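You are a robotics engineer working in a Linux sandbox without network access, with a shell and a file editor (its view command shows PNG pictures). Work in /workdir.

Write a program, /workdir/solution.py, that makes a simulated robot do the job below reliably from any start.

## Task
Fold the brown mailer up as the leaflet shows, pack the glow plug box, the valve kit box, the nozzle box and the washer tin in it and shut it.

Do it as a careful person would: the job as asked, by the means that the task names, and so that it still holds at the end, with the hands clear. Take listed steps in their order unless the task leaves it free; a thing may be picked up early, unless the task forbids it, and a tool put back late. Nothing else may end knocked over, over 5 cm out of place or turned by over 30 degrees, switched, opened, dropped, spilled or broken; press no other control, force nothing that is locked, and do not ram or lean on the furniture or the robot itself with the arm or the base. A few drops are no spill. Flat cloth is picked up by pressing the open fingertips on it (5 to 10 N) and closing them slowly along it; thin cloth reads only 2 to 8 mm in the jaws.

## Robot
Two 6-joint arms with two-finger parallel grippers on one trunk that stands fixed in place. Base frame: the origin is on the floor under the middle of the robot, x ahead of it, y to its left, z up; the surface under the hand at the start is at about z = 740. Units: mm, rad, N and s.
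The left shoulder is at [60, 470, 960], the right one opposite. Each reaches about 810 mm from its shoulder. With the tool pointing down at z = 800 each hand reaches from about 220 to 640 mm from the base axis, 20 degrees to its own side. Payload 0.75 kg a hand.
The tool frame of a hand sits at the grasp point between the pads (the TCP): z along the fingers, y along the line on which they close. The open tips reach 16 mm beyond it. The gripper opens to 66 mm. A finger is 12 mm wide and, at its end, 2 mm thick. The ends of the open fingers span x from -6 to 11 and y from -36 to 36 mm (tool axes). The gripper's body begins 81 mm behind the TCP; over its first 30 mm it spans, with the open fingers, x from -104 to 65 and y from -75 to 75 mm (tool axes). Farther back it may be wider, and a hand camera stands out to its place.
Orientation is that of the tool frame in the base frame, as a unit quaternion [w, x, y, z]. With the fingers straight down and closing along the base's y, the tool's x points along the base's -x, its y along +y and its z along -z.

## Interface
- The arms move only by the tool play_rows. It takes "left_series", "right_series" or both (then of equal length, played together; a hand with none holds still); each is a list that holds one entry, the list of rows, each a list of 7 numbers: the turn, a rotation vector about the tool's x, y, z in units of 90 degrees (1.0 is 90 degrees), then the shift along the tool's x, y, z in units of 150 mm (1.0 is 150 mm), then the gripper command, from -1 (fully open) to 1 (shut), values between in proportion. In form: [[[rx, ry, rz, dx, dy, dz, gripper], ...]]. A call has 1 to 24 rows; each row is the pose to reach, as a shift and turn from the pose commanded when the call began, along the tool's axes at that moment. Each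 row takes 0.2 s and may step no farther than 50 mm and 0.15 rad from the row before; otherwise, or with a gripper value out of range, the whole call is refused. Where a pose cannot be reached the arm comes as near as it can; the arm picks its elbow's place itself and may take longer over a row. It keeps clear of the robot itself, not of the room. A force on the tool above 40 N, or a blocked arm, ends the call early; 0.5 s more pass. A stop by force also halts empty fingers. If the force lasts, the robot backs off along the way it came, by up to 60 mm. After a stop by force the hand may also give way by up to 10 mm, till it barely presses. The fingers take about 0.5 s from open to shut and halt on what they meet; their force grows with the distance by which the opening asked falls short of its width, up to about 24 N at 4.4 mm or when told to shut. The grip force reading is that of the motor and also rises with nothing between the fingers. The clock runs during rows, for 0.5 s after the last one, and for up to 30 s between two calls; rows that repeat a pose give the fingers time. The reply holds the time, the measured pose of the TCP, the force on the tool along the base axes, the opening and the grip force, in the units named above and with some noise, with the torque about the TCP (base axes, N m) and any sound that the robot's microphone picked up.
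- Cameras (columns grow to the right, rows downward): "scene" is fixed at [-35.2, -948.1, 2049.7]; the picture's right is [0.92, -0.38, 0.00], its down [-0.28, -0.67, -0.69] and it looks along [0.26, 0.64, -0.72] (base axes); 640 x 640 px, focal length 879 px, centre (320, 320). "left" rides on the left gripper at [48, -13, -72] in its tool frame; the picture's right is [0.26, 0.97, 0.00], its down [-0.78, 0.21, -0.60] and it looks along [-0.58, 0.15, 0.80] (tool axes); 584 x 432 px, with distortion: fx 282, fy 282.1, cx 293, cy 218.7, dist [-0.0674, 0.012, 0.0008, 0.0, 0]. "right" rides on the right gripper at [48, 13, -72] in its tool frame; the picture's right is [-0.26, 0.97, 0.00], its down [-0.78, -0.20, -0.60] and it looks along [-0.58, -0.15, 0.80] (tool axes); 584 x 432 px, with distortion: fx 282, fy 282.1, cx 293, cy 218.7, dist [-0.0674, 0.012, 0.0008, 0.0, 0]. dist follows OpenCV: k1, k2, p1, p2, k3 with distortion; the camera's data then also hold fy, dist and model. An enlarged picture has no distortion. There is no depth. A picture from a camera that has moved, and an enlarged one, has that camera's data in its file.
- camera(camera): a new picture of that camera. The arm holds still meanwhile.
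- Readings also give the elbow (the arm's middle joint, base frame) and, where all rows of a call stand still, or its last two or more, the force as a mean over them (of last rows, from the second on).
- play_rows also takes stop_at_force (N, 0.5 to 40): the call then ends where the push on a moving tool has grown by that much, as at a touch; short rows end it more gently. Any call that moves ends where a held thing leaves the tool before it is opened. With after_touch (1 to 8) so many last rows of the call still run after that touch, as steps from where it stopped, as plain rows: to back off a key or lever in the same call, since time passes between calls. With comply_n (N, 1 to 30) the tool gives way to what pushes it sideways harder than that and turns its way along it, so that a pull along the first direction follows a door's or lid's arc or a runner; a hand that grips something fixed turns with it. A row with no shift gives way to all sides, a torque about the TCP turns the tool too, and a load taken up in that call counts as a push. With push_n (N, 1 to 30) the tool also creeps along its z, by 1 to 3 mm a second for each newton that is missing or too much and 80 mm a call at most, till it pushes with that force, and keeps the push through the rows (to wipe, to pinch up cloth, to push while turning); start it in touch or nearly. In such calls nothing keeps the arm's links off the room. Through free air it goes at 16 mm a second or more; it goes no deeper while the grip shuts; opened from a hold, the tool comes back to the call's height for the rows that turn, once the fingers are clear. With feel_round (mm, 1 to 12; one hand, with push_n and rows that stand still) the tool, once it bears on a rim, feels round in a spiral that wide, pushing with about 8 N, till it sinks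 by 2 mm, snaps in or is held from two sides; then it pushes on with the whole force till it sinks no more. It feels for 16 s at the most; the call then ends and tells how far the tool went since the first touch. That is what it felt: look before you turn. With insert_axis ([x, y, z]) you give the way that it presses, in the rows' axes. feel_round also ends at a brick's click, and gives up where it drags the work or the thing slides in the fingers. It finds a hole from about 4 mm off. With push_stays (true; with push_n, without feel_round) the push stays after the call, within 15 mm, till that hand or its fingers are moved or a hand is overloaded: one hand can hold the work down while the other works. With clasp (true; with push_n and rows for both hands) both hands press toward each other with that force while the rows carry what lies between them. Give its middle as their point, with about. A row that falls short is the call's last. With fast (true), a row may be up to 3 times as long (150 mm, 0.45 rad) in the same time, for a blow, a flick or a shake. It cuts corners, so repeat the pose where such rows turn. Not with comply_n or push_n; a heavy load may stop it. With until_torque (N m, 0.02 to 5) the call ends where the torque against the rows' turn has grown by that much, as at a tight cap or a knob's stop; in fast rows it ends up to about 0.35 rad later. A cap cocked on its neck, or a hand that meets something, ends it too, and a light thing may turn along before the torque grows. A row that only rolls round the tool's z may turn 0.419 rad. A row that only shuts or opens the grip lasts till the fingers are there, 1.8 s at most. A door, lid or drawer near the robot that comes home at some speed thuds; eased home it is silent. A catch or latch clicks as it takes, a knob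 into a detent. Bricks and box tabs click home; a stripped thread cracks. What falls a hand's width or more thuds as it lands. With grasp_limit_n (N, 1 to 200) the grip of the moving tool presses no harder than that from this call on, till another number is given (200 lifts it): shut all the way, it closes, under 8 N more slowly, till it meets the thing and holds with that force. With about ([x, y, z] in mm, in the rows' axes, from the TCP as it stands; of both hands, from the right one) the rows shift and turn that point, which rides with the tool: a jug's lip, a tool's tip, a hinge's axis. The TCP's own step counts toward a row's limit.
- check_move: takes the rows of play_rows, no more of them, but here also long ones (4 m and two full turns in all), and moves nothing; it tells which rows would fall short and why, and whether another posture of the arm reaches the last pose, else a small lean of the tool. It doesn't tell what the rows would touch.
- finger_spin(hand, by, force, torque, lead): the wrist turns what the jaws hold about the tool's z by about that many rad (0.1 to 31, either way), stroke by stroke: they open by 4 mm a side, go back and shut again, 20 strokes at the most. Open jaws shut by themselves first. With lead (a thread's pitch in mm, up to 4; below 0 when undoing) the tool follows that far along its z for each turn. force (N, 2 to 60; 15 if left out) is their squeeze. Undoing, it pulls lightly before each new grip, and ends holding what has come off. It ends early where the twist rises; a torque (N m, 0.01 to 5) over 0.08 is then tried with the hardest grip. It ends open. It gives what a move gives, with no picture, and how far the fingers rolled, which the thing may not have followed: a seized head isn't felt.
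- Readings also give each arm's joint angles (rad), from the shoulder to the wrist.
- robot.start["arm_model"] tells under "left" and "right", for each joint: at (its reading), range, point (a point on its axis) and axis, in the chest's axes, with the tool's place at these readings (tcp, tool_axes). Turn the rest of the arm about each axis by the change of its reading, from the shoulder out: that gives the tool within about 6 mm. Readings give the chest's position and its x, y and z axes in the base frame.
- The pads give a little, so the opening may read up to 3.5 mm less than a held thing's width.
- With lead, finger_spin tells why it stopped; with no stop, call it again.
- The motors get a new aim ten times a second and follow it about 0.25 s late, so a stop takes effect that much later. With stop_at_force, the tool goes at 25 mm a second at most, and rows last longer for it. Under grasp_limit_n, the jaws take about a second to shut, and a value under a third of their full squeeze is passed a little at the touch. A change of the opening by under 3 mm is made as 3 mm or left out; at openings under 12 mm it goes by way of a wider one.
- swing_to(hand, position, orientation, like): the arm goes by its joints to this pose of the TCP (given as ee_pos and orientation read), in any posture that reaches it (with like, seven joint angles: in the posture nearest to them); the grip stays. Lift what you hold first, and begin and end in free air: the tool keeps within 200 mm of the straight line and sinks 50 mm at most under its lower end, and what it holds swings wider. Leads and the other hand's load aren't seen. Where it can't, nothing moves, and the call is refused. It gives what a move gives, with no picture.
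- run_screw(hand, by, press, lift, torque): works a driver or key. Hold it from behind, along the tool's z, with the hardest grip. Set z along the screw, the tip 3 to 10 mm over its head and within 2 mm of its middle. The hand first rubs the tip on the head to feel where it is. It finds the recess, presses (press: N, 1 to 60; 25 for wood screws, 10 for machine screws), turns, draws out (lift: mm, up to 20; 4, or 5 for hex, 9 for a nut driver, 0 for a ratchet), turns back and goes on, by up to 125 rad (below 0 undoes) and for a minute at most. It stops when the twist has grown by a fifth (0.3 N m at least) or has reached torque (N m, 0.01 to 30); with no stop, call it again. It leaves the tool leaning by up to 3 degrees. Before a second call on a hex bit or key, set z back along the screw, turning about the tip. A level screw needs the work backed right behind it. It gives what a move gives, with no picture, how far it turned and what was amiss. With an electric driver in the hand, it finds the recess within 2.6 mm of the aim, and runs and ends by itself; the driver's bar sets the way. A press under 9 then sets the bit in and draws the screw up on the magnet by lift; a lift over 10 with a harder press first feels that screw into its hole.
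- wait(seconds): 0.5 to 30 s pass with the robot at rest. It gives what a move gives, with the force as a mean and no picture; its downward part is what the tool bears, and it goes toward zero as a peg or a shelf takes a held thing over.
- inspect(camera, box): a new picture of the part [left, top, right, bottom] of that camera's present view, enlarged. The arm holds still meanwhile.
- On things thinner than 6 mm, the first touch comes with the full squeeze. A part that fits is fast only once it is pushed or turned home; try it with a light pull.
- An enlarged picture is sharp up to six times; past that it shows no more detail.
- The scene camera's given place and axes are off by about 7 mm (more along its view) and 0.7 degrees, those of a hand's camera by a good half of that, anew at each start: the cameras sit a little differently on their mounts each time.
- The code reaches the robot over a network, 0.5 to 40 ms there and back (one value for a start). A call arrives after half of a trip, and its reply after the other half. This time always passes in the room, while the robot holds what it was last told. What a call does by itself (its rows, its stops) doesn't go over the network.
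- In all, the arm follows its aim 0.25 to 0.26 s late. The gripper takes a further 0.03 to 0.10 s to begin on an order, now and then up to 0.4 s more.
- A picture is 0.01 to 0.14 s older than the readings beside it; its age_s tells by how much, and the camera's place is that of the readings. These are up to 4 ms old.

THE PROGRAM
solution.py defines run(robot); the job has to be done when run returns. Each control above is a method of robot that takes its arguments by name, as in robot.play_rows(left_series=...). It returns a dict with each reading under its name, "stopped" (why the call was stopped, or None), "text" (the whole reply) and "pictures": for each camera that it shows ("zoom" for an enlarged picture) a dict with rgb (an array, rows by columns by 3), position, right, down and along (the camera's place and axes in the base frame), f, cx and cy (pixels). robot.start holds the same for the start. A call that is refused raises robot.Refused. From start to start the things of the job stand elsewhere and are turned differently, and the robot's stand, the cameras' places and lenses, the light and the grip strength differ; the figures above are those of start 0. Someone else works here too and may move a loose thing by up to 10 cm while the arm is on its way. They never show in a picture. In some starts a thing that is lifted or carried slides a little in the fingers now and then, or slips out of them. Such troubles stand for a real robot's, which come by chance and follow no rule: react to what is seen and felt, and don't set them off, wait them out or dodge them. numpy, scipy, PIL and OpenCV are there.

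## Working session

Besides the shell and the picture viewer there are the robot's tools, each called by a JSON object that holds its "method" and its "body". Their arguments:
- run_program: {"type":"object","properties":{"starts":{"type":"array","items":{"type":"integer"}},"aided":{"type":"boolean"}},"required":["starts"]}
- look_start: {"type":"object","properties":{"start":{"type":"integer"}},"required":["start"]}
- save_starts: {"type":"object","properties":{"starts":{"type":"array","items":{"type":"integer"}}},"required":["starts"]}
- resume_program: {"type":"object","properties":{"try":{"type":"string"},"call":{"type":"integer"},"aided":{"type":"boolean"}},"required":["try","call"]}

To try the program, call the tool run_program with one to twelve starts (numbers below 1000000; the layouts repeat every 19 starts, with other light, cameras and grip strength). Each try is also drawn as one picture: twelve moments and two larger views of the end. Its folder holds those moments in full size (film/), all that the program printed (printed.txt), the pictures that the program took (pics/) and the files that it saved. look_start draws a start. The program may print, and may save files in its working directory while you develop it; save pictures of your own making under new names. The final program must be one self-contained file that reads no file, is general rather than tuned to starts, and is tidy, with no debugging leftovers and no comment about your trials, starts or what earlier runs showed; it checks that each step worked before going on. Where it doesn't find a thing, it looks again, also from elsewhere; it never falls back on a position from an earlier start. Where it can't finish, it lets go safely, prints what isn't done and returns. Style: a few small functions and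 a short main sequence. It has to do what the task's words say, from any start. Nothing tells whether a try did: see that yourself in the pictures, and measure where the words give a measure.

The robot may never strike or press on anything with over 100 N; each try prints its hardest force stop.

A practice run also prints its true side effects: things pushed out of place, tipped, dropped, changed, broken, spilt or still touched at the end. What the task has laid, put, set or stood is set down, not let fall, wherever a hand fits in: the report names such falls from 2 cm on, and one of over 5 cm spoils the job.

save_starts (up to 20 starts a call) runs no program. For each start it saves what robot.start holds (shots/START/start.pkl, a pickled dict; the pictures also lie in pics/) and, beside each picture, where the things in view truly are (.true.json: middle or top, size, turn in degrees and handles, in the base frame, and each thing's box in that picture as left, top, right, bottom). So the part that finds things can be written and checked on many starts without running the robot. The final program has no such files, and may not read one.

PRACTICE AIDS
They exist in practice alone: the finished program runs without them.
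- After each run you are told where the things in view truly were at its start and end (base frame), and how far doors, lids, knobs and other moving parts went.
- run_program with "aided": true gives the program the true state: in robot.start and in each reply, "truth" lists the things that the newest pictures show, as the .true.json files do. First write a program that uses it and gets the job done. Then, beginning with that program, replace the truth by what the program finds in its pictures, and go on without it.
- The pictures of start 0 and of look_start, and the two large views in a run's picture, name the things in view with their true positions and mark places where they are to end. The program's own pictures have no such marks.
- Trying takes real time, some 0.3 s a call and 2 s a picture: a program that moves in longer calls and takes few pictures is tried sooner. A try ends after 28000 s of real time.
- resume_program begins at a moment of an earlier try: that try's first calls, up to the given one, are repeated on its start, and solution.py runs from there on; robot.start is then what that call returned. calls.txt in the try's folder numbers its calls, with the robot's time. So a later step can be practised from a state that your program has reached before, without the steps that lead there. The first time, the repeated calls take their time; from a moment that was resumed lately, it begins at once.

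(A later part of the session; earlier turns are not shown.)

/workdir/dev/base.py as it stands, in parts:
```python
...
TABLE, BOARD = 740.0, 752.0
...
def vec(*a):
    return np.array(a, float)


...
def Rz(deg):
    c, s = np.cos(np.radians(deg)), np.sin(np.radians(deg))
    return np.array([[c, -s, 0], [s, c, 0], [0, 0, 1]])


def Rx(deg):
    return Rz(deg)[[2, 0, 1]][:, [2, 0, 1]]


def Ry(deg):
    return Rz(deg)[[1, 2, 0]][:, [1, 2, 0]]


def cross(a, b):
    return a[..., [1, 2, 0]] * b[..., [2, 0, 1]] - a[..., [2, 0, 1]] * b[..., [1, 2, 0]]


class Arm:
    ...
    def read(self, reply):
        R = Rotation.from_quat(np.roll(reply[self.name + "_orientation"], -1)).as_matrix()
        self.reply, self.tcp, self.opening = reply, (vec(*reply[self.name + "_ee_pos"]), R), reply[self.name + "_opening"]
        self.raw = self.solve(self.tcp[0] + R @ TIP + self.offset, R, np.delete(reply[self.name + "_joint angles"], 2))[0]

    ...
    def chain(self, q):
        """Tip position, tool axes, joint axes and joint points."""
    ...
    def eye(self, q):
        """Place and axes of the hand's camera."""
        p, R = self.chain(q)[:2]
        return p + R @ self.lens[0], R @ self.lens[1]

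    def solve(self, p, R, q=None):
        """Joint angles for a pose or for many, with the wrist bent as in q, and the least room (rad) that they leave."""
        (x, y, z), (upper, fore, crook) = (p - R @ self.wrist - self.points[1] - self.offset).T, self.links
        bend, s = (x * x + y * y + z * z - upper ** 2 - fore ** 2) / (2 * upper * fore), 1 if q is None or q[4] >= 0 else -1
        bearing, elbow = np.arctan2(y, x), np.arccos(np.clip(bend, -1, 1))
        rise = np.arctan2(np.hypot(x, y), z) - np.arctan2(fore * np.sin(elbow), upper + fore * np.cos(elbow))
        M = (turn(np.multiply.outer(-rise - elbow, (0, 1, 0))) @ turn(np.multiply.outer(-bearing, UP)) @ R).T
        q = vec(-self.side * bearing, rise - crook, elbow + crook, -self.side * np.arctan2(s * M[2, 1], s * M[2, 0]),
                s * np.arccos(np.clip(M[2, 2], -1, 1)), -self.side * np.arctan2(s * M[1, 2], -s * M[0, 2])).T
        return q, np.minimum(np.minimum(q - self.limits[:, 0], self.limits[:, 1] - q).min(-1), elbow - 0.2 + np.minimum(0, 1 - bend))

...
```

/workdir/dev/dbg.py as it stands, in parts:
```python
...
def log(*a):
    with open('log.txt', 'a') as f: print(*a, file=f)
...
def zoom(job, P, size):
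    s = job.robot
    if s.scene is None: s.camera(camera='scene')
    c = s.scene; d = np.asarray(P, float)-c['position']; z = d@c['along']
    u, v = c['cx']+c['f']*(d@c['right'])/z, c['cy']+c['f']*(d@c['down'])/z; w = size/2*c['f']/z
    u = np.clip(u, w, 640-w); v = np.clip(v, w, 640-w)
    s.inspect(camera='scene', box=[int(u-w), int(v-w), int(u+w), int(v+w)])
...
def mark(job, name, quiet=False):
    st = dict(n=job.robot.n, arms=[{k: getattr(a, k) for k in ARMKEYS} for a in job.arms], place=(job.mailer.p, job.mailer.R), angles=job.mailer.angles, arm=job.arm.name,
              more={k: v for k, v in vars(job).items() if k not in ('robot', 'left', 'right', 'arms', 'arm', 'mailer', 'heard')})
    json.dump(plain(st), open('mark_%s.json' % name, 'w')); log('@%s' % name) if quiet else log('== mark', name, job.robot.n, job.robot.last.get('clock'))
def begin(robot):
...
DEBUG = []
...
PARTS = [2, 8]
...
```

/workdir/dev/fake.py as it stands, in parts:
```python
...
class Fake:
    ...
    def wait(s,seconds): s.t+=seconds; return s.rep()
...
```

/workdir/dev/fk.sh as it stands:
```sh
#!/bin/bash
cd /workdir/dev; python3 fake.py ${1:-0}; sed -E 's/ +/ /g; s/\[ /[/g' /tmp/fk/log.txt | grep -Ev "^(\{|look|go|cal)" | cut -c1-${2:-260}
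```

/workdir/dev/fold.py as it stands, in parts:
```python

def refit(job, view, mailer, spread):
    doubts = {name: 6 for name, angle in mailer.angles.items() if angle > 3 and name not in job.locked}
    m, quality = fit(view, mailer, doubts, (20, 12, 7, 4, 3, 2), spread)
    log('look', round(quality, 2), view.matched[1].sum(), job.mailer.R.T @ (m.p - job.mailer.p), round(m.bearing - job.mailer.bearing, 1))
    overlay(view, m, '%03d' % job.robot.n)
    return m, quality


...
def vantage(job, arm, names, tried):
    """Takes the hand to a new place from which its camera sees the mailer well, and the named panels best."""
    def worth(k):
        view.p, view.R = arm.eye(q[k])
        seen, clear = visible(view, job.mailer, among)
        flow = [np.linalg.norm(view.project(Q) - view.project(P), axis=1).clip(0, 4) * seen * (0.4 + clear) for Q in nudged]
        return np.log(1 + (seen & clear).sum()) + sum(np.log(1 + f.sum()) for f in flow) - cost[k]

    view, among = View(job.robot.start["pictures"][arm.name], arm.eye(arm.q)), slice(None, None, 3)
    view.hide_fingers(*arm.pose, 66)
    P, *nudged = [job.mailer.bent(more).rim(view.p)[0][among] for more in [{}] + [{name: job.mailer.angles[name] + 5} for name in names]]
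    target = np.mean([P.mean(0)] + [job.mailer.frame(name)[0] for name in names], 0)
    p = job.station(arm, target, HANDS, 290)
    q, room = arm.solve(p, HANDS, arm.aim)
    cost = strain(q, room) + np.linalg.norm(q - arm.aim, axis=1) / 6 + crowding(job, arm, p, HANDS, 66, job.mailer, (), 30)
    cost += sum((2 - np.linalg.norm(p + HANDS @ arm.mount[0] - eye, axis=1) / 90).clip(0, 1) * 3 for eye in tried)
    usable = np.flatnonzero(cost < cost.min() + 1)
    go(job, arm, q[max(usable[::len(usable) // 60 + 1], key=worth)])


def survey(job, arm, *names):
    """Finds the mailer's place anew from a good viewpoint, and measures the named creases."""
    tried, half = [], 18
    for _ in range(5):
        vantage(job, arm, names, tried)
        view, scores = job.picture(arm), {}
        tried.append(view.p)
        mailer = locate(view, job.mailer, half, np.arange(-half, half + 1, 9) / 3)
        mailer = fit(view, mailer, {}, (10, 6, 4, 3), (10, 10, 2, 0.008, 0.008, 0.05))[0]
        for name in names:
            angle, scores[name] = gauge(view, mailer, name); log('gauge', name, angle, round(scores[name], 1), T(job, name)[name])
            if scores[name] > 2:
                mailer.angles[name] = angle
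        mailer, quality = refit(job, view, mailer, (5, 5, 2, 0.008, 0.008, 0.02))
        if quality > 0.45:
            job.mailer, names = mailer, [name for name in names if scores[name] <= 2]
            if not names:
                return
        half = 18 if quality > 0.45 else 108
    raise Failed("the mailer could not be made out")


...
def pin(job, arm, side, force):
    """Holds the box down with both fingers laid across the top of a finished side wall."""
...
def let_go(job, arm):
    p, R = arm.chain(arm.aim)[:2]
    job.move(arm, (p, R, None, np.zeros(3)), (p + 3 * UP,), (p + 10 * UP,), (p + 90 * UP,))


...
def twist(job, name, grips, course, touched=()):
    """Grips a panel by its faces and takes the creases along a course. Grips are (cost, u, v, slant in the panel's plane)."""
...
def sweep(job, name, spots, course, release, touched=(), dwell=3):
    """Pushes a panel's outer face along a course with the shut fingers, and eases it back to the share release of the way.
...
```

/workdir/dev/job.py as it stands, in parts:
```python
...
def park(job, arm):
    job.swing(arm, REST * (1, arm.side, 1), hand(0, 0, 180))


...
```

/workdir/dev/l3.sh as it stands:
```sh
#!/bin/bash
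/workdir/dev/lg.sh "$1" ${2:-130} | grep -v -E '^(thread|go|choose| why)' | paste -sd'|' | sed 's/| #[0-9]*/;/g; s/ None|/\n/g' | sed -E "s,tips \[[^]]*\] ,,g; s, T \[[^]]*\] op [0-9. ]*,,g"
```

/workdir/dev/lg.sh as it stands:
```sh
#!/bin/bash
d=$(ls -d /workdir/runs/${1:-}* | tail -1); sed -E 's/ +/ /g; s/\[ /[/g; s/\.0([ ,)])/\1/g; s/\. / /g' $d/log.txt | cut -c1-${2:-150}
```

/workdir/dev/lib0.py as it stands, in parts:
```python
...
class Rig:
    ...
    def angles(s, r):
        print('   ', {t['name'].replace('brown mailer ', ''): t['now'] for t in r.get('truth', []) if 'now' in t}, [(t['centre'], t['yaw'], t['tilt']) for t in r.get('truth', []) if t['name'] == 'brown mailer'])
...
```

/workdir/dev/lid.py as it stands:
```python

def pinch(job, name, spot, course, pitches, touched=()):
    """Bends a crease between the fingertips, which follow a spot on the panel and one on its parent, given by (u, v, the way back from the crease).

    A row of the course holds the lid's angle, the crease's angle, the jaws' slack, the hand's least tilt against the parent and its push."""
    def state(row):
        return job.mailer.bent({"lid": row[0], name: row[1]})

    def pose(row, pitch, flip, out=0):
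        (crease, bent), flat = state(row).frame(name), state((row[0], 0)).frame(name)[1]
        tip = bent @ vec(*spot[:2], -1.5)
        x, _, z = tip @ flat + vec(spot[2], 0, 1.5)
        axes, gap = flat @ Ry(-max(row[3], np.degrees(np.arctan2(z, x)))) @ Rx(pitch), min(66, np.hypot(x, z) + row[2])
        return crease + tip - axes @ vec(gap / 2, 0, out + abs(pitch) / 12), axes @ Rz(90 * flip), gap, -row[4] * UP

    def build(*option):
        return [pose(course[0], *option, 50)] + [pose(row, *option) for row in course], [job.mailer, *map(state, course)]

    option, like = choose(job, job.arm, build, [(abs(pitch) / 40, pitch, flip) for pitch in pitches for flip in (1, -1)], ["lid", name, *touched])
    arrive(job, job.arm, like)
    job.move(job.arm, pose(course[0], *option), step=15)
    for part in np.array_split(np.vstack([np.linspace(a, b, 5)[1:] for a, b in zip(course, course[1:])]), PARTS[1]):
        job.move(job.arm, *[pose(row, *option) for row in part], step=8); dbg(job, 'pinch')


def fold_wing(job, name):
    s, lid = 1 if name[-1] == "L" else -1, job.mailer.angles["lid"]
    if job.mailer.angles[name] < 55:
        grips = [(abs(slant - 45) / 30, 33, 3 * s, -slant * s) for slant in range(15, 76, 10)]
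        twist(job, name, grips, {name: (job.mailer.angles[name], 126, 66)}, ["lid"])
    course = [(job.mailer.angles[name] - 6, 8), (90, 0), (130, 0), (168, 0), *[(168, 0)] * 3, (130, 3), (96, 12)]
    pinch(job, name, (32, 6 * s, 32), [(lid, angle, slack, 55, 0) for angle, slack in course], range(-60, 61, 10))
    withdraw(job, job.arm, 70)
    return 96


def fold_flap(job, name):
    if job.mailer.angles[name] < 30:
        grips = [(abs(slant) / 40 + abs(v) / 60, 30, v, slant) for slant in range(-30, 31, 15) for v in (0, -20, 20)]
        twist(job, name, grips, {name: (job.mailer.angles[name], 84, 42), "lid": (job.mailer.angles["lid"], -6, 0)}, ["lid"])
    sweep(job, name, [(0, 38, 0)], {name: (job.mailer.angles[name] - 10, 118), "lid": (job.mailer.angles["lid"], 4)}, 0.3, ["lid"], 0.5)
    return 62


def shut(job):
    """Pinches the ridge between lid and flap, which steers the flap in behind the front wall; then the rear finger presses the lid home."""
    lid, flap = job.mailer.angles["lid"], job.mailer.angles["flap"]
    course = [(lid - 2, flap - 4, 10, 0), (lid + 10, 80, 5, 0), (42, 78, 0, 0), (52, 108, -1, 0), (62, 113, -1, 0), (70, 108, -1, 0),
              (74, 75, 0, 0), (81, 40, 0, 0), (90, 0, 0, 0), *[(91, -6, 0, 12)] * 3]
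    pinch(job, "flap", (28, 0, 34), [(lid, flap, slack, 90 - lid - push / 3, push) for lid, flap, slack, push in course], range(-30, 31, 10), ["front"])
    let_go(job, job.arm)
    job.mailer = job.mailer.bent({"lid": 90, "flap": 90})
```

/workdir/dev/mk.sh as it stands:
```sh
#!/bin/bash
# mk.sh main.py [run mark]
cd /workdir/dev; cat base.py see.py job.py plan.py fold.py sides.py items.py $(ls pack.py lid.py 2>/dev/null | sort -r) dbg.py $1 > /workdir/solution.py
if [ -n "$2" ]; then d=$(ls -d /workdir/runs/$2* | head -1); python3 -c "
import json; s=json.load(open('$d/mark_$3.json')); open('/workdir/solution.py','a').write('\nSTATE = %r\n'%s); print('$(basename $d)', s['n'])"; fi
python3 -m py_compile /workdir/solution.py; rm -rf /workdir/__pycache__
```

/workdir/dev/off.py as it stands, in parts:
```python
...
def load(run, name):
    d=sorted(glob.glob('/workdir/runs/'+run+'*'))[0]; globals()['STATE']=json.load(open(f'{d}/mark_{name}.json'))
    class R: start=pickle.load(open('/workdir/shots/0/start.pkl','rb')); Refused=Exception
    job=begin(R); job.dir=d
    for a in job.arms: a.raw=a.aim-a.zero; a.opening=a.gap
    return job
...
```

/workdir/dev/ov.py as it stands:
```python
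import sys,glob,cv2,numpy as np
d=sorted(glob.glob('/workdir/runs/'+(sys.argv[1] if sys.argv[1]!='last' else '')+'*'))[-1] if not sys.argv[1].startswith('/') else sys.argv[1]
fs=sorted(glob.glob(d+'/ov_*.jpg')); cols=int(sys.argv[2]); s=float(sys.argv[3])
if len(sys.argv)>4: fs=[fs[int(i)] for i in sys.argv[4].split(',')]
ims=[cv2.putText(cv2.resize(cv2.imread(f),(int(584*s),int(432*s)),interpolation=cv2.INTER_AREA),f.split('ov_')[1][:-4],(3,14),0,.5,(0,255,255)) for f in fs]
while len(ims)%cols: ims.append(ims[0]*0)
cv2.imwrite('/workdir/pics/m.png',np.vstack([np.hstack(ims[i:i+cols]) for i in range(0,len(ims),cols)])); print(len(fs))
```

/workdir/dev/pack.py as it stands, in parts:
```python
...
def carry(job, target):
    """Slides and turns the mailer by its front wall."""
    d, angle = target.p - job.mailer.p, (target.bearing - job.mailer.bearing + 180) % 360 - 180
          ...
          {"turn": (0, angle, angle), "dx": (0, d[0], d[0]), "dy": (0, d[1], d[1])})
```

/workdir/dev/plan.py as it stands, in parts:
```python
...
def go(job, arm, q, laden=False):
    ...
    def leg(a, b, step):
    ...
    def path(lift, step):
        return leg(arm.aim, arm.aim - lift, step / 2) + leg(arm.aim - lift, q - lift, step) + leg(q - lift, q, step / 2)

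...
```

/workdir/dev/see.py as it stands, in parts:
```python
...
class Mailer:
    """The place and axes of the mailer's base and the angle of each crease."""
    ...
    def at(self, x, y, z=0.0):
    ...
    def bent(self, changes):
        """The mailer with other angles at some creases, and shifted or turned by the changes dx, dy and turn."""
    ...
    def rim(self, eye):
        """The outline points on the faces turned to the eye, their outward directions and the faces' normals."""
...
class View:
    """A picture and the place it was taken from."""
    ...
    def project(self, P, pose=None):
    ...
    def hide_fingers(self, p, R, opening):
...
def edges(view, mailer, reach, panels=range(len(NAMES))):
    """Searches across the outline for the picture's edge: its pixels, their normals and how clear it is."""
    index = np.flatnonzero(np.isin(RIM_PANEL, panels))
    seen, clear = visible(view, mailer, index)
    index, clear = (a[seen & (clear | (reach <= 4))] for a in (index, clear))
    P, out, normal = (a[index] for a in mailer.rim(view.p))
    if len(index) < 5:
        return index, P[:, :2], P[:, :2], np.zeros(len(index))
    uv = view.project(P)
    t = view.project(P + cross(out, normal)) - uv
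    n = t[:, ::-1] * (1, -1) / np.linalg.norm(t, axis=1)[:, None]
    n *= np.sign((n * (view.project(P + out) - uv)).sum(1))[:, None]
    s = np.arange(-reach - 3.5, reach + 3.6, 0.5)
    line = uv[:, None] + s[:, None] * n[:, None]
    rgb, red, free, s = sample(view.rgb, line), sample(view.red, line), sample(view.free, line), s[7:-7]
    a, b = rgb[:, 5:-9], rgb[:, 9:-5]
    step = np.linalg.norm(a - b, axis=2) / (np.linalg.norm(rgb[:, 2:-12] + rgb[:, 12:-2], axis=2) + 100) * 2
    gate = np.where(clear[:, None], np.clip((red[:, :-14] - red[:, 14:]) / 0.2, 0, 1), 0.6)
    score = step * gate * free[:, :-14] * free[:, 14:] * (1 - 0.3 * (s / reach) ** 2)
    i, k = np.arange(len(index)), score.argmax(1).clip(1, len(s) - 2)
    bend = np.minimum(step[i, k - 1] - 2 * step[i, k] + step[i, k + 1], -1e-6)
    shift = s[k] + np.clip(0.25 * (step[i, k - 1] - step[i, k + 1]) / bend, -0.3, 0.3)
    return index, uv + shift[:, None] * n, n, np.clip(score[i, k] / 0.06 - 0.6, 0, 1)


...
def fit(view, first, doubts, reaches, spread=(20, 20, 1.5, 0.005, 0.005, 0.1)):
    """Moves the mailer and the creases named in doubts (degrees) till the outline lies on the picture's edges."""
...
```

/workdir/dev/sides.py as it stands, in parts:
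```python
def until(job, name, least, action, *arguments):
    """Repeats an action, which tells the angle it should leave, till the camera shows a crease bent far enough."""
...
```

{"method": "resume_program", "body": {"try": "078_start0", "call": 579, "aided": true}}

```text
start 0: the program crashed; ended at 1391 s after 63 calls; force stops 0; side effects: mailer left roll is still touched; picture: runs/079_start0/film.png
truly, at the start (base frame, mm): brown mailer middle [368.0, 226.0, 741.0], turned -86.0 degrees; glow plug box middle [544.0, -130.0, 762.0], turned -83.0 degrees; brown mailer inside top [372.0, 227.0, 743.0], turned -86.0 degrees; valve kit box middle [478.0, -105.0, 761.0], turned -83.0 degrees; nozzle box middle [362.0, -106.0, 762.0], turned -89.0 degrees; washer tin middle [418.0, -182.0, 761.0], turned -86.0 degrees; spares board middle [452.0, -137.0, 746.0], turned -86.0 degrees; blue cloth middle [396.0, -345.0, 758.0], its own corners [[513.0, -305.0, 751.0], [476.0, -386.0, 741.0], [299.0, -335.0, 741.0], [396.0, -254.0, 748.0]], 26% lying open; brown mailer right front ear middle [294.0, 108.0, 741.0], turned to -0.0 degrees (shut 90.0, open 0.0); brown mailer right outer wall middle [376.0, 104.0, 741.0], turned to -0.0 degrees (shut 90.0, open 0.0); brown mailer right wall top middle [378.0, 72.0, 741.0], turned to 0.0 degrees (shut 90.0, open 0.0); brown mailer front wall middle [285.0, 221.0, 741.0], turned to 0.0 degrees (shut 90.0, open 0.0); brown mailer right inner wall middle [380.0, 40.0, 741.0], turned to 0.0 degrees (shut 90.0, open 0.0); brown mailer right back ear middle [456.0, 118.0, 741.0], turned to 0.0 degrees (shut 90.0, open 0.0); brown mailer back wall middle [451.0, 232.0, 741.0], turned to -0.0 degrees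 (shut 90.0, open 0.0); brown mailer left front ear middle [279.0, 335.0, 741.0], turned to -0.0 degrees (shut 90.0, open 0.0)
truly, at the end (base frame, mm): brown mailer middle [380.0, 193.0, 741.0], turned 101.0 degrees; glow plug box middle [353.0, 193.0, 753.0], turned -82.0 degrees; brown mailer inside top [376.0, 192.0, 743.0], turned 101.0 degrees; valve kit box middle [411.0, 145.0, 752.0], turned -168.0 degrees; nozzle box middle [392.0, 253.0, 753.0], turned -170.0 degrees; washer tin middle [387.0, 197.0, 752.0], turned 18.0 degrees; brown mailer left wall top middle [398.0, 106.0, 799.0], turned to 93.7 degrees (shut 90.0, open 0.0); brown mailer left outer wall middle [399.0, 102.0, 771.0], turned to 90.3 degrees (shut 90.0, open 0.0); brown mailer left inner wall middle [397.0, 109.0, 770.0], turned to 85.6 degrees (shut 90.0, open 0.0); brown mailer left front ear middle [427.0, 111.0, 769.0], turned to 89.8 degrees (shut 90.0, open 0.0); brown mailer left lid wing middle [362.0, 108.0, 853.0], turned to 95.3 degrees (shut 90.0, open 0.0); brown mailer left back ear middle [368.0, 99.0, 769.0], turned to 90.1 degrees (shut 90.0, open 0.0); brown mailer front wall middle [433.0, 204.0, 770.0], turned to 90.6 degrees (shut 90.0, open 0.0); brown mailer right lid wing middle [327.0, 275.0, 853.0], turned to 65.9 degrees (shut 90.0, open 0.0); brown mailer lid middle [326.0, 182.0, 852.0], turned to -0.3 degrees (shut 90.0, open 0.0); brown mailer back wall middle [327.0, 182.0, 771.0], turned to 89.4 degrees (shut 90.0, open 0.0)
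truly, parts that move: brown mailer right front ear turns from 90 (shut) to 0 (open) degrees: -0 at the start, -0 to 89.5 on the way, 89.5 at the end; brown mailer right outer wall turns from 90 (shut) to 0 (open) degrees: -0 at the start, -0 to 90 on the way, 89.6 at the end; brown mailer right wall top turns from 90 (shut) to 0 (open) degrees: 0 at the start, 0 to 80.9 on the way, 80.9 at the end; brown mailer front wall turns from 90 (shut) to 0 (open) degrees: 0 at the start, 0 to 90.6 on the way, 90.6 at the end; brown mailer right inner wall turns from 90 (shut) to 0 (open) degrees: 0 at the start, 0 to 98.6 on the way, 98.3 at the end; brown mailer right back ear turns from 90 (shut) to 0 (open) degrees: 0 at the start, 0 to 89.5 on the way, 89.5 at the end; brown mailer back wall turns from 90 (shut) to 0 (open) degrees: -0 at the start, -0 to 89.9 on the way, 89.4 at the end; brown mailer left front ear turns from 90 (shut) to 0 (open) degrees: -0 at the start, -0 to 90 on the way, 89.8 at the end
Traceback (most recent call last):
  File "solution.py", line 1445, in run
    park(job, L); pin(job, Rt, 'L', 15); until(job, 'wingR', 90, fold_wing); mark(job, 'wr'); let_go(job, Rt); park(job, Rt)
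                                         ~~~~~^^^^^^^^^^^^^^^^^^^^^^^^^^^^^
  File "solution.py", line 1057, in until
    job.mailer.angles[name] = action(job, name, *arguments)
                              ~~~~~~^^^^^^^^^^^^^^^^^^^^^^^
  File "solution.py", line 1300, in fold_wing
    pinch(job, name, (32, 6 * s, 32), [(lid, angle, slack, 55, 0) for angle, slack in course], range(-60, 61, 10))
    ~~~~~^^^^^^^^^^^^^^^^^^^^^^^^^^^^^^^^^^^^^^^^^^^^^^^^^^^^^^^^^^^^^^^^^^^^^^^^^^^^^^^^^^^^^^^^^^^^^^^^^^^^^^^^^
  File "solution.py", line 1288, in pinch
    arrive(job, job.arm, like)
    ~~~~~~^^^^^^^^^^^^^^^^^^^^
  File "solution.py", line 769, in arrive
    go(job, arm, q)
    ~~^^^^^^^^^^^^^
  File "solution.py", line 748, in go
    job.play(arm, rows, fast=True)
    ~~~~~~~~^^^^^^^^^^^^^^^^^^^^^^
  File "solution.py", line 173, in play
    raise Failed(f"the {arm.name} hand was stopped ({reply['stopped'] or 'out of reach'})")
<run_path>.Failed: the left hand was stopped (out of reach)
```

```bash
cd /workdir/dev; ./l3.sh "" 160 | sed -E 's/\|@[0-9]+//g; s/ (gl|va|no|wa)[xyz]=[-0-9]*//g; s/ err \[[^]]*\]//g'; python3 pm.py last 2 0.8 zoom 2>&1 | tail -1
```

```text
 #580 LWT=94 FW=89 RWT=81 BW=89 LIW=86 RIW=99 x=390 y=199 z=741 yaw=23 w; RFE=90 ROW=90|look 0.68 152 [9.6 -0.6 -0.8] 1.0|pin 1262.4 [10.5 -84.9 67.1] F [-7.4 -3.2 12 ]; RBE=90|look 0.57 90 [1.4 -1.4 0.8] -0.2; LBE=90 LOW=90|gripped 2.1; LLW=41|[42.1]; LLW=84|[84.]; LLW=127 x=393|[126.]; LLW=69|look 0.55 158 [0.7 -0.9 0.5] -0.1; LLW=130; LLW=167; LLW=100; LLW=95|gauge wingL 99 13.4 95.4|look 0.78 315 [-0.8 0.8 0.1] -0.4|== mark wl 609 None; LFE=90|look 0.52 40 [2.4 -0.9 0.2] -0.6;|gripped 2.1; yaw=73|[53.1 -3.4 -1.7]; x=388 y=194 yaw=133|[112.1 -7.3 -3.7]; x=384 yaw=191|[171.1 -11.1 -5.6]; LLW=99|look 0.6 71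 [2.3 1 -1.1] 0.0; LLW=96|pin 1359.6 [-37.8 81.7 63.6] F [3 2.8 10.4]|look 0.58 67 [2.7 -3 -0.5] -1.0; x=381|gripped 2.1; RLW=38|[40.1]; RLW=84|[85.9]; RLW=125|[126.]; RLW=66| TXT 642 1390.7 ['left hand out of reach, approached as far as the arm can: row 14 (row 14: joint 3 at its end (1 is at the shoulder); short by 14 mm and 0.105 
ValueError: need at least one array to concatenate
```

```bash
cd /workdir/dev; ./lg.sh "" 400 | tail -4; python3 - <<'EOF'
s=open('base.py').read()
s=s.replace("        return q, np.minimum(np.minimum(q - self.limits[:, 0], self.limits[:, 1] - q).min(-1), elbow","        low, high = self.limits.T + self.zero\n        return q, np.minimum(np.minimum(q - low, high - q).min(-1), elbow")
open('base.py','w').write(s)
import json,glob
m=sorted(glob.glob('/workdir/runs/079*/mark_6*'))[-1]; a=json.load(open(m))['arms'][0]; print(m,a['limits'],a['zero'],a['aim'])
EOF
```

```text
choose 1.97 [30, -1]
@640
go [0.6 -0.3] 0.6 52
 TXT 642 1390.7 ['left hand out of reach, approached as far as the arm can: row 14 (row 14: joint 3 at its end (1 is at the shoulder); short by 14 mm and 0.105 rad)'] None
/workdir/runs/079_start0/mark_640.json {'@': [[-3.05433, 3.05433], [-1.81514, 1.22173], [0.03491, 3.10669], [-3.05433, 3.05433], [-1.8326, 2.19911], [-3.05433, 3.05433]]} {'@': [0.0022012188745453554, 0.00737347926477252, -0.0059499250609543735, 0.013661309429123043, 0.05863971375570029, -0.05266272296036624]} {'@': [0.12891657852338184, 0.551984555775921, 1.5906007350021276, 0.5863314240681561, 1.7676576751408082, 0.6094448433246418]}
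```

```bash
cd /workdir/dev; cat > m16.py <<'EOF'
def run(robot):
    job = begin(robot); L, Rt = job.arms; P = job.play
    def play(arm, rows, **k):
        if k.get('fast') and len(rows) > 30:
            for r in rows[::6]: log(r[0], arm.chain(r[0])[0])
        P(arm, rows, **k)
    job.play = play
    fold_wing(job, 'wingR')
EOF
./mk.sh m16.py 079 640; ./fk.sh
```

```text
079_start0 640
0 FAILED Failed('the left hand has no way to get there') [('run', 1447), ('fold_wing', 1301), ('pinch', 1288), ('choose', 706)]
choose 6 None
 why (0, -1) ['99.0[0.4 1.1 3. 2.6 2.4 2.7]room=16.0', '99.0[0.6 0.9 2.9 2.9 2.1 3. ]room=6.4', '99.0[0.6 0.8 2.8 2.9 2. 3. ]room=6.3', '99.0[0.4 0.7 2.8 2.6 1.9 2.9]room=6.1', '99.0[0.2 0.7 2.6 2. 1.6 3. ]room=1.0', '99.0[0.2 0.7 2.6 2. 1.6 3. ]room=1.0', '99
 why (0, 1) ['99.0[0.4 1.1 2.9 2.6 2.4 -0.4]room=16.0', 'room=16.0', 'room=16.0', 'room=16.0', 'room=5.0', 'room=5.0', 'room=5.0', 'room=5.0', 'room=16.0', '99.0[0.7 0.8 2.8 3. 2. -0.1]room=16.0']
```

```bash
cd /workdir/dev; python3 - <<'EOF'
s=open('plan.py').read()
s=s.replace('''        return leg(arm.aim, arm.aim - lift, step / 2) + leg(arm.aim - lift, q - lift, step) + leg(q - lift, q, step / 2)''','''        a, b = np.clip([arm.aim - lift, q - lift], *(arm.limits + (0.08, -0.08)).T + arm.zero)
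        return leg(arm.aim, a, step / 2) + leg(a, b, step) + leg(b, q, step / 2)''')
open('plan.py','w').write(s)
s=open('lid.py').read()
s=s.replace("def pinch(job, name, spot, course, pitches, touched=()):","def pinch(job, name, spot, course, slants, touched=()):")
s=s.replace("def pose(row, pitch, flip, out=0):","def pose(row, pitch, lag, flip, out=0):")
s=s.replace('''        axes, gap = flat @ Ry(-max(row[3], np.degrees(np.arctan2(z, x)))) @ Rx(pitch), min(66, np.hypot(x, z) + row[2])
''','''        tilt = max(np.radians(row[3] + lag), np.arctan2(z, x))
        axes, gap = flat @ Ry(-np.degrees(tilt)) @ Rx(pitch), min(66, (z / np.sin(tilt) if tilt > 0.3 else np.hypot(x, z)) + row[2])
''')
s=s.replace("[(abs(pitch) / 40, pitch, flip) for pitch in pitches for flip in (1, -1)]","[(abs(pitch) / 50 + lag / 50, pitch, lag, flip) for pitch, lag in slants for flip in (1, -1)]")
s=s.replace("range(-60, 61, 10))","product(range(-60, 61, 15), (0, 17, 33)))").replace('range(-30, 31, 10), ["front"])','product(range(-30, 31, 10), [0]), ["front"])')
s=s.replace("(90, 0), (130, 0), (168, 0)","(95, 4), (130, 0), (168, 0)")
open('lid.py','w').write(s)
EOF
cat > m17.py <<'EOF'
def run(robot):
    job = begin(robot); L, Rt = job.arms; PARTS[:] = 3, 4
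    until(job, 'wingR', 90, fold_wing); mark(job, 'wr'); let_go(job, Rt); park(job, Rt)
    carry(job, Mailer(vec(370, 190, TABLE), Rz(20)))
    until(job, 'flap', 50, fold_flap); mark(job, 'flap'); zoom(job, job.mailer.at(0, 0, 70), 300); PARTS[1] = 11; DEBUG[:] = ['pinch']
    shut(job); park(job, L); job.robot.wait(seconds=3); zoom(job, job.mailer.at(0, 0, 50), 300); mark(job, 'shut')
EOF
./mk.sh m17.py 079 640;  ./fk.sh 0 200 | grep -E "^(B|choose|ok|0 F| why)" | paste -sd' '
```

```text
079_start0 640
ok 0 70 calls 11 pics 158 s choose 1.16 [15, 33, -1] choose 1.16 [15, 33, -1] choose 0.0 [34, 0, 0, -1] choose 0.0 [30, 0, 0, 1] choose 0.0 [0, 0, 1]
```

{"method": "resume_program", "body": {"try": "079_start0", "call": 640, "aided": true}}

```text
start 0: the program crashed; ended at 1471 s after 41 calls; force stops 0; side effects: none; picture: runs/080_start0/film.png
truly, at the start (base frame, mm): brown mailer middle [368.0, 226.0, 741.0], turned -86.0 degrees; glow plug box middle [544.0, -130.0, 762.0], turned -83.0 degrees; brown mailer inside top [372.0, 227.0, 743.0], turned -86.0 degrees; valve kit box middle [478.0, -105.0, 761.0], turned -83.0 degrees; nozzle box middle [362.0, -106.0, 762.0], turned -89.0 degrees; washer tin middle [418.0, -182.0, 761.0], turned -86.0 degrees; spares board middle [452.0, -137.0, 746.0], turned -86.0 degrees; blue cloth middle [396.0, -345.0, 758.0], its own corners [[513.0, -305.0, 751.0], [476.0, -386.0, 741.0], [299.0, -335.0, 741.0], [396.0, -254.0, 748.0]], 26% lying open; brown mailer right front ear middle [294.0, 108.0, 741.0], turned to -0.0 degrees (shut 90.0, open 0.0); brown mailer right outer wall middle [376.0, 104.0, 741.0], turned to -0.0 degrees (shut 90.0, open 0.0); brown mailer right wall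 top middle [378.0, 72.0, 741.0], turned to 0.0 degrees (shut 90.0, open 0.0); brown mailer front wall middle [285.0, 221.0, 741.0], turned to 0.0 degrees (shut 90.0, open 0.0); brown mailer right inner wall middle [380.0, 40.0, 741.0], turned to 0.0 degrees (shut 90.0, open 0.0); brown mailer right back ear middle [456.0, 118.0, 741.0], turned to 0.0 degrees (shut 90.0, open 0.0); brown mailer back wall middle [451.0, 232.0, 741.0], turned to -0.0 degrees (shut 90.0, open 0.0); brown mailer left front ear middle [279.0, 335.0, 741.0], turned to -0.0 degrees (shut 90.0, open 0.0)
truly, at the end (base frame, mm): brown mailer middle [409.0, 211.0, 741.0], turned -66.0 degrees; glow plug box middle [438.0, 225.0, 753.0], turned 115.0 degrees; brown mailer inside top [413.0, 212.0, 743.0], turned -66.0 degrees; valve kit box middle [366.0, 256.0, 752.0], turned 24.0 degrees; nozzle box middle [411.0, 148.0, 753.0], turned 24.0 degrees; washer tin middle [400.0, 205.0, 752.0], turned -147.0 degrees; brown mailer tuck flap middle [439.0, 224.0, 925.0], turned to 33.6 degrees (shut 90.0, open 0.0); brown mailer lid middle [455.0, 231.0, 852.0], turned to 1.4 degrees (shut 90.0, open 0.0); brown mailer left lid wing middle [403.0, 296.0, 852.0], turned to 94.4 degrees (shut 90.0, open 0.0); brown mailer right lid wing middle [468.0, 149.0, 852.0], turned to 95.0 degrees (shut 90.0, open 0.0); brown mailer left wall top middle [373.0, 293.0, 799.0], turned to 93.6 degrees (shut 90.0, open 0.0); brown mailer right wall top middle [445.0, 128.0, 800.0], turned to 80.9 degrees (shut 90.0, open 0.0); brown mailer back wall middle [458.0, 232.0, 771.0], turned to 91.3 degrees (shut 90.0, open 0.0); brown mailer left inner wall middle [374.0, 290.0, 771.0], turned to 85.6 degrees (shut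 90.0, open 0.0); brown mailer left outer wall middle [371.0, 296.0, 771.0], turned to 89.5 degrees (shut 90.0, open 0.0); brown mailer front wall middle [360.0, 189.0, 770.0], turned to 90.3 degrees (shut 90.0, open 0.0)
truly, parts that move: brown mailer right front ear turns from 90 (shut) to 0 (open) degrees: -0 at the start, -0 to 89.7 on the way, 89.5 at the end; brown mailer right outer wall turns from 90 (shut) to 0 (open) degrees: -0 at the start, -0 to 90 on the way, 89.6 at the end; brown mailer right wall top turns from 90 (shut) to 0 (open) degrees: 0 at the start, 0 to 80.9 on the way, 80.9 at the end; brown mailer front wall turns from 90 (shut) to 0 (open) degrees: 0 at the start, 0 to 90.6 on the way, 90.3 at the end; brown mailer right inner wall turns from 90 (shut) to 0 (open) degrees: 0 at the start, 0 to 98.6 on the way, 98.3 at the end; brown mailer right back ear turns from 90 (shut) to 0 (open) degrees: 0 at the start, 0 to 89.5 on the way, 89.5 at the end; brown mailer back wall turns from 90 (shut) to 0 (open) degrees: -0 at the start, -0 to 91.3 on the way, 91.3 at the end; brown mailer left front ear turns from 90 (shut) to 0 (open) degrees: -0 at the start, -0 to 90 on the way, 89.9 at the end
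Traceback (most recent call last):
  File "solution.py", line 1446, in run
    until(job, 'flap', 50, fold_flap); mark(job, 'flap'); zoom(job, job.mailer.at(0, 0, 70), 300); PARTS[1] = 11; DEBUG[:] = ['pinch']
    ~~~~~^^^^^^^^^^^^^^^^^^^^^^^^^^^^
  File "solution.py", line 1059, in until
    job.mailer.angles[name] = action(job, name, *arguments)
                              ~~~~~~^^^^^^^^^^^^^^^^^^^^^^^
  File "solution.py", line 1312, in fold_flap
    sweep(job, name, [(0, 38, 0)], {name: (job.mailer.angles[name] - 10, 118), "lid": (job.mailer.angles["lid"], 4)}, 0.3, ["lid"], 0.5)
    ~~~~~^^^^^^^^^^^^^^^^^^^^^^^^^^^^^^^^^^^^^^^^^^^^^^^^^^^^^^^^^^^^^^^^^^^^^^^^^^^^^^^^^^^^^^^^^^^^^^^^^^^^^^^^^^^^^^^^^^^^^^^^^^^^^^^
  File "solution.py", line 1005, in sweep
    arrive(job, arm, like)
    ~~~~~~^^^^^^^^^^^^^^^^
  File "solution.py", line 773, in arrive
    raise Failed("the mailer is not where it was")
<run_path>.Failed: the mailer is not where it was
```

```bash
cd /workdir/dev; ./l3.sh "" 160 | sed -E 's/\|@[0-9]+//g; s/ (gl|va|no|wa)[xyz]=[-0-9]*//g; s/ err \[[^]]*\]//g'; python3 pm.py last 2 0.8 zoom 2>&1 | tail -1
```

```text
 #641 LWT=94 LOW=90 LIW=86 LLW=95 LBE=90 RLW=66 FW=91 RWT=81 BW=89 x=380 y=193 z=741 yaw=191 glz; LFE=90|look 0.54 105 [-0.7 -0.3 0.1] 1.6; ROW=90 RIW=98; RLW=129; RLW=167; RLW=98; RLW=95|gauge wingR 96 11.3 95.4|look 0.66 325 [1.5 -0.5 0.5] -1.3|== mark wr 654 None; x=377|look 0.54 49 [-1.5 0.7 -0.2] 0.2; x=381|gripped 2.1; x=377 y=190 yaw=139|[-53 1.1 -0.5]; y=195 yaw=81|[-111.9 2.4 -1.1]; x=381 y=198 yaw=22|[-170.7 3.7 -1.7]; RBE=90|look 0.54 32 [1.3 2.5 -0.3] 0.1|gripped 2.1; L=5 TF=16 x=392 y=201|[28 -2.]; L=11 TF=36 x=410 y=210|[56 -4.]; L=8 TF=65|[84 -6.]; L=4 TF=34; L=1|clearance 58 0.01|look 0 0 [-0.9 0 0.1] -0.0
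ValueError: need at least one array to concatenate
```

```bash
cd /workdir/dev; sed -i 's/84, 42), "lid": (job.mailer.angles\["lid"\], -6, 0)/76, 39), "lid": (job.mailer.angles["lid"], 4, 1)/' lid.py
cat > m17.py <<'EOF'
def run(robot):
    job = begin(robot); L, Rt = job.arms; PARTS[:] = 5, 4
    survey(job, L, 'flap'); park(job, L); pin(job, Rt, 'R', 20)
    job.mailer.angles['flap'] = fold_flap(job, 'flap'); survey(job, L, 'lid', 'flap'); let_go(job, Rt); park(job, Rt)
    mark(job, 'flap'); zoom(job, job.mailer.at(0, 0, 70), 300); PARTS[1] = 11; DEBUG[:] = ['pinch!']
    shut(job); park(job, L); job.robot.wait(seconds=3); zoom(job, job.mailer.at(0, 0, 50), 300); mark(job, 'shut')
EOF
./mk.sh m17.py 080 $(ls /workdir/runs/080*/mark_6* | tail -1 | sed -E 's/.*mark_([0-9]*).json/\1/');  ./fk.sh 0 200 | grep -E "^(B|choose|ok|0 F| why)" | paste -sd' '
```

```text
080_start0 679
ok 0 35 calls 17 pics 67 s choose 1.19 [62, -8, 0] choose 0.0 [0, 0, 1]
```

{"method": "resume_program", "body": {"try": "080_start0", "call": 679, "aided": true}}

```text
start 0: the program crashed; ended at 1470 s after 5 calls; force stops 0; side effects: none; picture: runs/081_start0/film.png
truly, at the start (base frame, mm): brown mailer middle [368.0, 226.0, 741.0], turned -86.0 degrees; glow plug box middle [544.0, -130.0, 762.0], turned -83.0 degrees; brown mailer inside top [372.0, 227.0, 743.0], turned -86.0 degrees; valve kit box middle [478.0, -105.0, 761.0], turned -83.0 degrees; nozzle box middle [362.0, -106.0, 762.0], turned -89.0 degrees; washer tin middle [418.0, -182.0, 761.0], turned -86.0 degrees; spares board middle [452.0, -137.0, 746.0], turned -86.0 degrees; blue cloth middle [396.0, -345.0, 758.0], its own corners [[513.0, -305.0, 751.0], [476.0, -386.0, 741.0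], [299.0, -335.0, 741.0], [396.0, -254.0, 748.0]], 26% lying open; brown mailer right front ear middle [294.0, 108.0, 741.0], turned to -0.0 degrees (shut 90.0, open 0.0); brown mailer right outer wall middle [376.0, 104.0, 741.0], turned to -0.0 degrees (shut 90.0, open 0.0); brown mailer right wall top middle [378.0, 72.0, 741.0], turned to 0.0 degrees (shut 90.0, open 0.0); brown mailer front wall middle [285.0, 221.0, 741.0], turned to 0.0 degrees (shut 90.0, open 0.0); brown mailer right inner wall middle [380.0, 40.0, 741.0], turned to 0.0 degrees (shut 90.0, open 0.0); brown mailer right back ear middle [456.0, 118.0, 741.0], turned to 0.0 degrees (shut 90.0, open 0.0); brown mailer back wall middle [451.0, 232.0, 741.0], turned to -0.0 degrees (shut 90.0, open 0.0); brown mailer left front ear middle [279.0, 335.0, 741.0], turned to -0.0 degrees (shut 90.0, open 0.0)
truly, at the end (base frame, mm): brown mailer middle [409.0, 211.0, 741.0], turned -66.0 degrees; glow plug box middle [438.0, 225.0, 753.0], turned 115.0 degrees; brown mailer inside top [413.0, 212.0, 743.0], turned -66.0 degrees; valve kit box middle [366.0, 256.0, 752.0], turned 24.0 degrees; nozzle box middle [411.0, 148.0, 753.0], turned 24.0 degrees; washer tin middle [400.0, 205.0, 752.0], turned -147.0 degrees; brown mailer left lid wing middle [403.0, 296.0, 852.0], turned to 94.4 degrees (shut 90.0, open 0.0); brown mailer tuck flap middle [439.0, 224.0, 925.0], turned to 33.6 degrees (shut 90.0, open 0.0); brown mailer left wall top middle [373.0, 293.0, 799.0], turned to 93.6 degrees (shut 90.0, open 0.0); blue cloth middle [396.0, -345.0, 758.0], its own corners [[513.0, -305.0, 751.0], [476.0, -386.0, 741.0], [299.0, -335.0, 741.0], [396.0, -254.0, 748.0]], 26% lying open; orange t-shirt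 middle [367.0, 603.0, 783.0], its own corners (two of the hem, then the upper outer ends) [[249.0, 595.0, 749.0], [405.0, 622.0, 745.0], [277.0, 481.0, 756.0], [284.0, 678.0, 749.0]], the middle of its top edge [500.0, 541.0, 746.0], 14% lying open; brown mailer left outer wall middle [371.0, 296.0, 771.0], turned to 89.5 degrees (shut 90.0, open 0.0); brown mailer left inner wall middle [374.0, 290.0, 771.0], turned to 85.6 degrees (shut 90.0, open 0.0); brown mailer lid middle [455.0, 231.0, 852.0], turned to 1.4 degrees (shut 90.0, open 0.0); laundry tray middle [375.0, 596.0, 762.0], turned -86.0 degrees; brown mailer back wall middle [458.0, 232.0, 771.0], turned to 91.3 degrees (shut 90.0, open 0.0)
truly, parts that move: brown mailer right front ear turns from 90 (shut) to 0 (open) degrees: -0 at the start, -0 to -0 on the way, -0 at the end; brown mailer right outer wall turns from 90 (shut) to 0 (open) degrees: -0 at the start, -0 to 89.6 on the way, 89.6 at the end; brown mailer right wall top turns from 90 (shut) to 0 (open) degrees: 0 at the start, 0 to 80.9 on the way, 80.9 at the end; brown mailer front wall turns from 90 (shut) to 0 (open) degrees: 0 at the start, 0 to 90.6 on the way, 90.3 at the end; brown mailer right inner wall turns from 90 (shut) to 0 (open) degrees: 0 at the start, 0 to 98.3 on the way, 98.3 at the end; brown mailer right back ear turns from 90 (shut) to 0 (open) degrees: 0 at the start, 0 to 0 on the way, 0 at the end; brown mailer back wall turns from 90 (shut) to 0 (open) degrees: -0 at the start, -0 to 91.3 on the way, 91.3 at the end; brown mailer left front ear turns from 90 (shut) to 0 (open) degrees: -0 at the start, -0 to -0 on the way, -0 at the end
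Traceback (most recent call last):
  File "solution.py", line 1444, in run
    survey(job, L, 'flap'); park(job, L); pin(job, Rt, 'R', 20)
                                          ~~~^^^^^^^^^^^^^^^^^^
  File "solution.py", line 887, in pin
    option, like = choose(job, arm, lambda *o: ([pose(*o, 55), pose(*o)], [job.mailer] * 2), options, job.locked)
                   ~~~~~~^^^^^^^^^^^^^^^^^^^^^^^^^^^^^^^^^^^^^^^^^^^^^^^^^^^^^^^^^^^^^^^^^^^^^^^^^^^^^^^^^^^^^^^^
  File "solution.py", line 706, in choose
    raise Failed(f"the {arm.name} hand has no way to get there")
<run_path>.Failed: the right hand has no way to get there
```

```bash
cd /workdir/dev; ./l3.sh "" 160 | sed -E 's/\|@[0-9]+//g; s/ (gl|va|no|wa)[xyz]=[-0-9]*//g; s/ err \[[^]]*\]//g'; python3 pm.py last 2 0.8 zoom 2>&1 | tail -1
```

```text
 #680 TF=34 RLW=95 LLW=94 RWT=81 LWT=94 FW=90 RIW=98 ROW=90 BW=91 x=409 y=211 z=741 yaw=24; LOW=90; LIW=86|gauge flap 42 22.1 33.6|look 0.63 153 [20.1 5 2.3] 2.7
ValueError: need at least one array to concatenate
```

```bash
cd /workdir/dev; ./lg.sh "" 200 | tail -2; python3 ov.py last 1 1
```

```text
 why (62, 0, 0) ['99.0[0.8 1.4 0.2 1 1.3 -1.4]', '99.0[0.8 1.5 0.2 1.1 1.2 -1.4]']
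 why (62, 0, 180) ['99.0[0.8 1.4 0.2 1 1.3 1.8]', '99.0[0.8 1.5 0.2 1.1 1.2 1.7]']
1
```

View /workdir/pics/m.png

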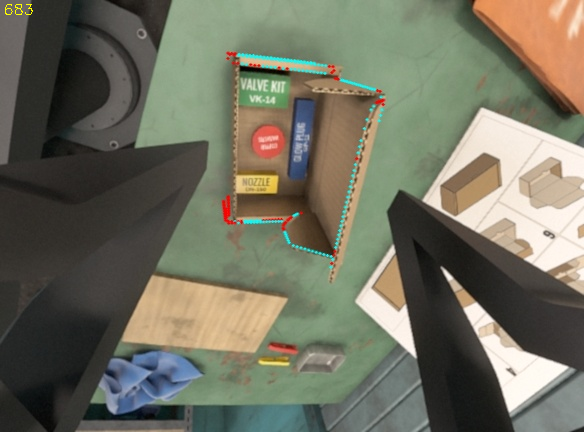

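```bash
cd /workdir/dev; python3 - <<'EOF'
s=open('fold.py').read()
a=s.index("        flow = [np.linalg.norm"); b=s.index("    target = np.mean([P.mean(0)]")
s=s[:a]+'''        uv = view.project(P)
        n = (view.project(P + cross(out, normal)) - uv)[:, ::-1] * (1, -1)
        J = ((view.project(nudged) - uv) * n).sum(2) * seen * (0.3 + clear) / (np.linalg.norm(n, axis=1) + 1e-6)
        doubt = np.diag(np.linalg.inv(J @ J.T / 16 + np.eye(len(J))))[:3 + len(names)]
        return -np.log(doubt + 0.015).sum() - cost[k]

    view, among = View(job.robot.start["pictures"][arm.name], arm.eye(arm.q)), slice(None, None, 3)
    view.hide_fingers(*arm.pose, 66)
    (P, out, normal), angles = (a[among] for a in job.mailer.rim(view.p)), job.mailer.angles
    nudged = np.array([job.mailer.bent({name: angles.get(name, 0) + 4}).rim(view.p)[0][among] for name in dict.fromkeys(["dx", "dy", "turn", *names, *loose(job)])])
'''+s[b:]
s=s.replace('''def refit(job, view, mailer, spread):
    doubts = {name: 6 for name, angle in mailer.angles.items() if angle > 3 and name not in job.locked}
    m, quality = fit(view, mailer, doubts,''','''def loose(job):
    return [name for name, angle in job.mailer.angles.items() if angle > 3 and name not in job.locked]


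def refit(job, view, mailer, spread):
    m, quality = fit(view, mailer, dict.fromkeys(loose(job), 6),''')
s=s.replace("tried, half = [], 18","tried, half = [], 36").replace("half = 18 if","half = 12 if").replace("np.arange(-half, half + 1, 9) / 3","np.arange(-half, half + 1, 12) / 3")
open('fold.py','w').write(s)
s=open('lid.py').read()
a=s.index("        twist(job, name, grips, {name: (job.mailer.angles[name], 76"); b=s.index("    return 62")
s=s[:a]+'''        twist(job, name, grips, {name: (job.mailer.angles[name], 16, 71, 36), "lid": (job.mailer.angles["lid"], 9, 9, 1)}, ["lid"])
    flap, lid = job.mailer.angles[name], job.mailer.angles["lid"]
    sweep(job, name, [(0, 38, 0)], {name: (flap - 10, 60, 85, 118), "lid": (lid, 7, 10, 10)}, 0.25, ["lid"], 0.5)
'''+s[b:]
open('lid.py','w').write(s)
EOF
cat > m17.py <<'EOF'
def run(robot):
    job = begin(robot); L, Rt = job.arms; PARTS[:] = 5, 4
    survey(job, L, 'flap')
    job.mailer.angles['flap'] = fold_flap(job, 'flap'); survey(job, L, 'lid', 'flap')
    mark(job, 'flap'); zoom(job, job.mailer.at(0, 0, 70), 300); PARTS[1] = 11; DEBUG[:] = ['pinch!']
    shut(job); park(job, L); job.robot.wait(seconds=3); zoom(job, job.mailer.at(0, 0, 50), 300); mark(job, 'shut')
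EOF
./mk.sh m17.py 080 679;  ./fk.sh 0 200 | grep -E "^(B|choose|ok|0 F| why)" | paste -sd' '
```

```text
080_start0 679
ok 0 28 calls 16 pics 53 s choose 0.0 [0, 0, 1]
```

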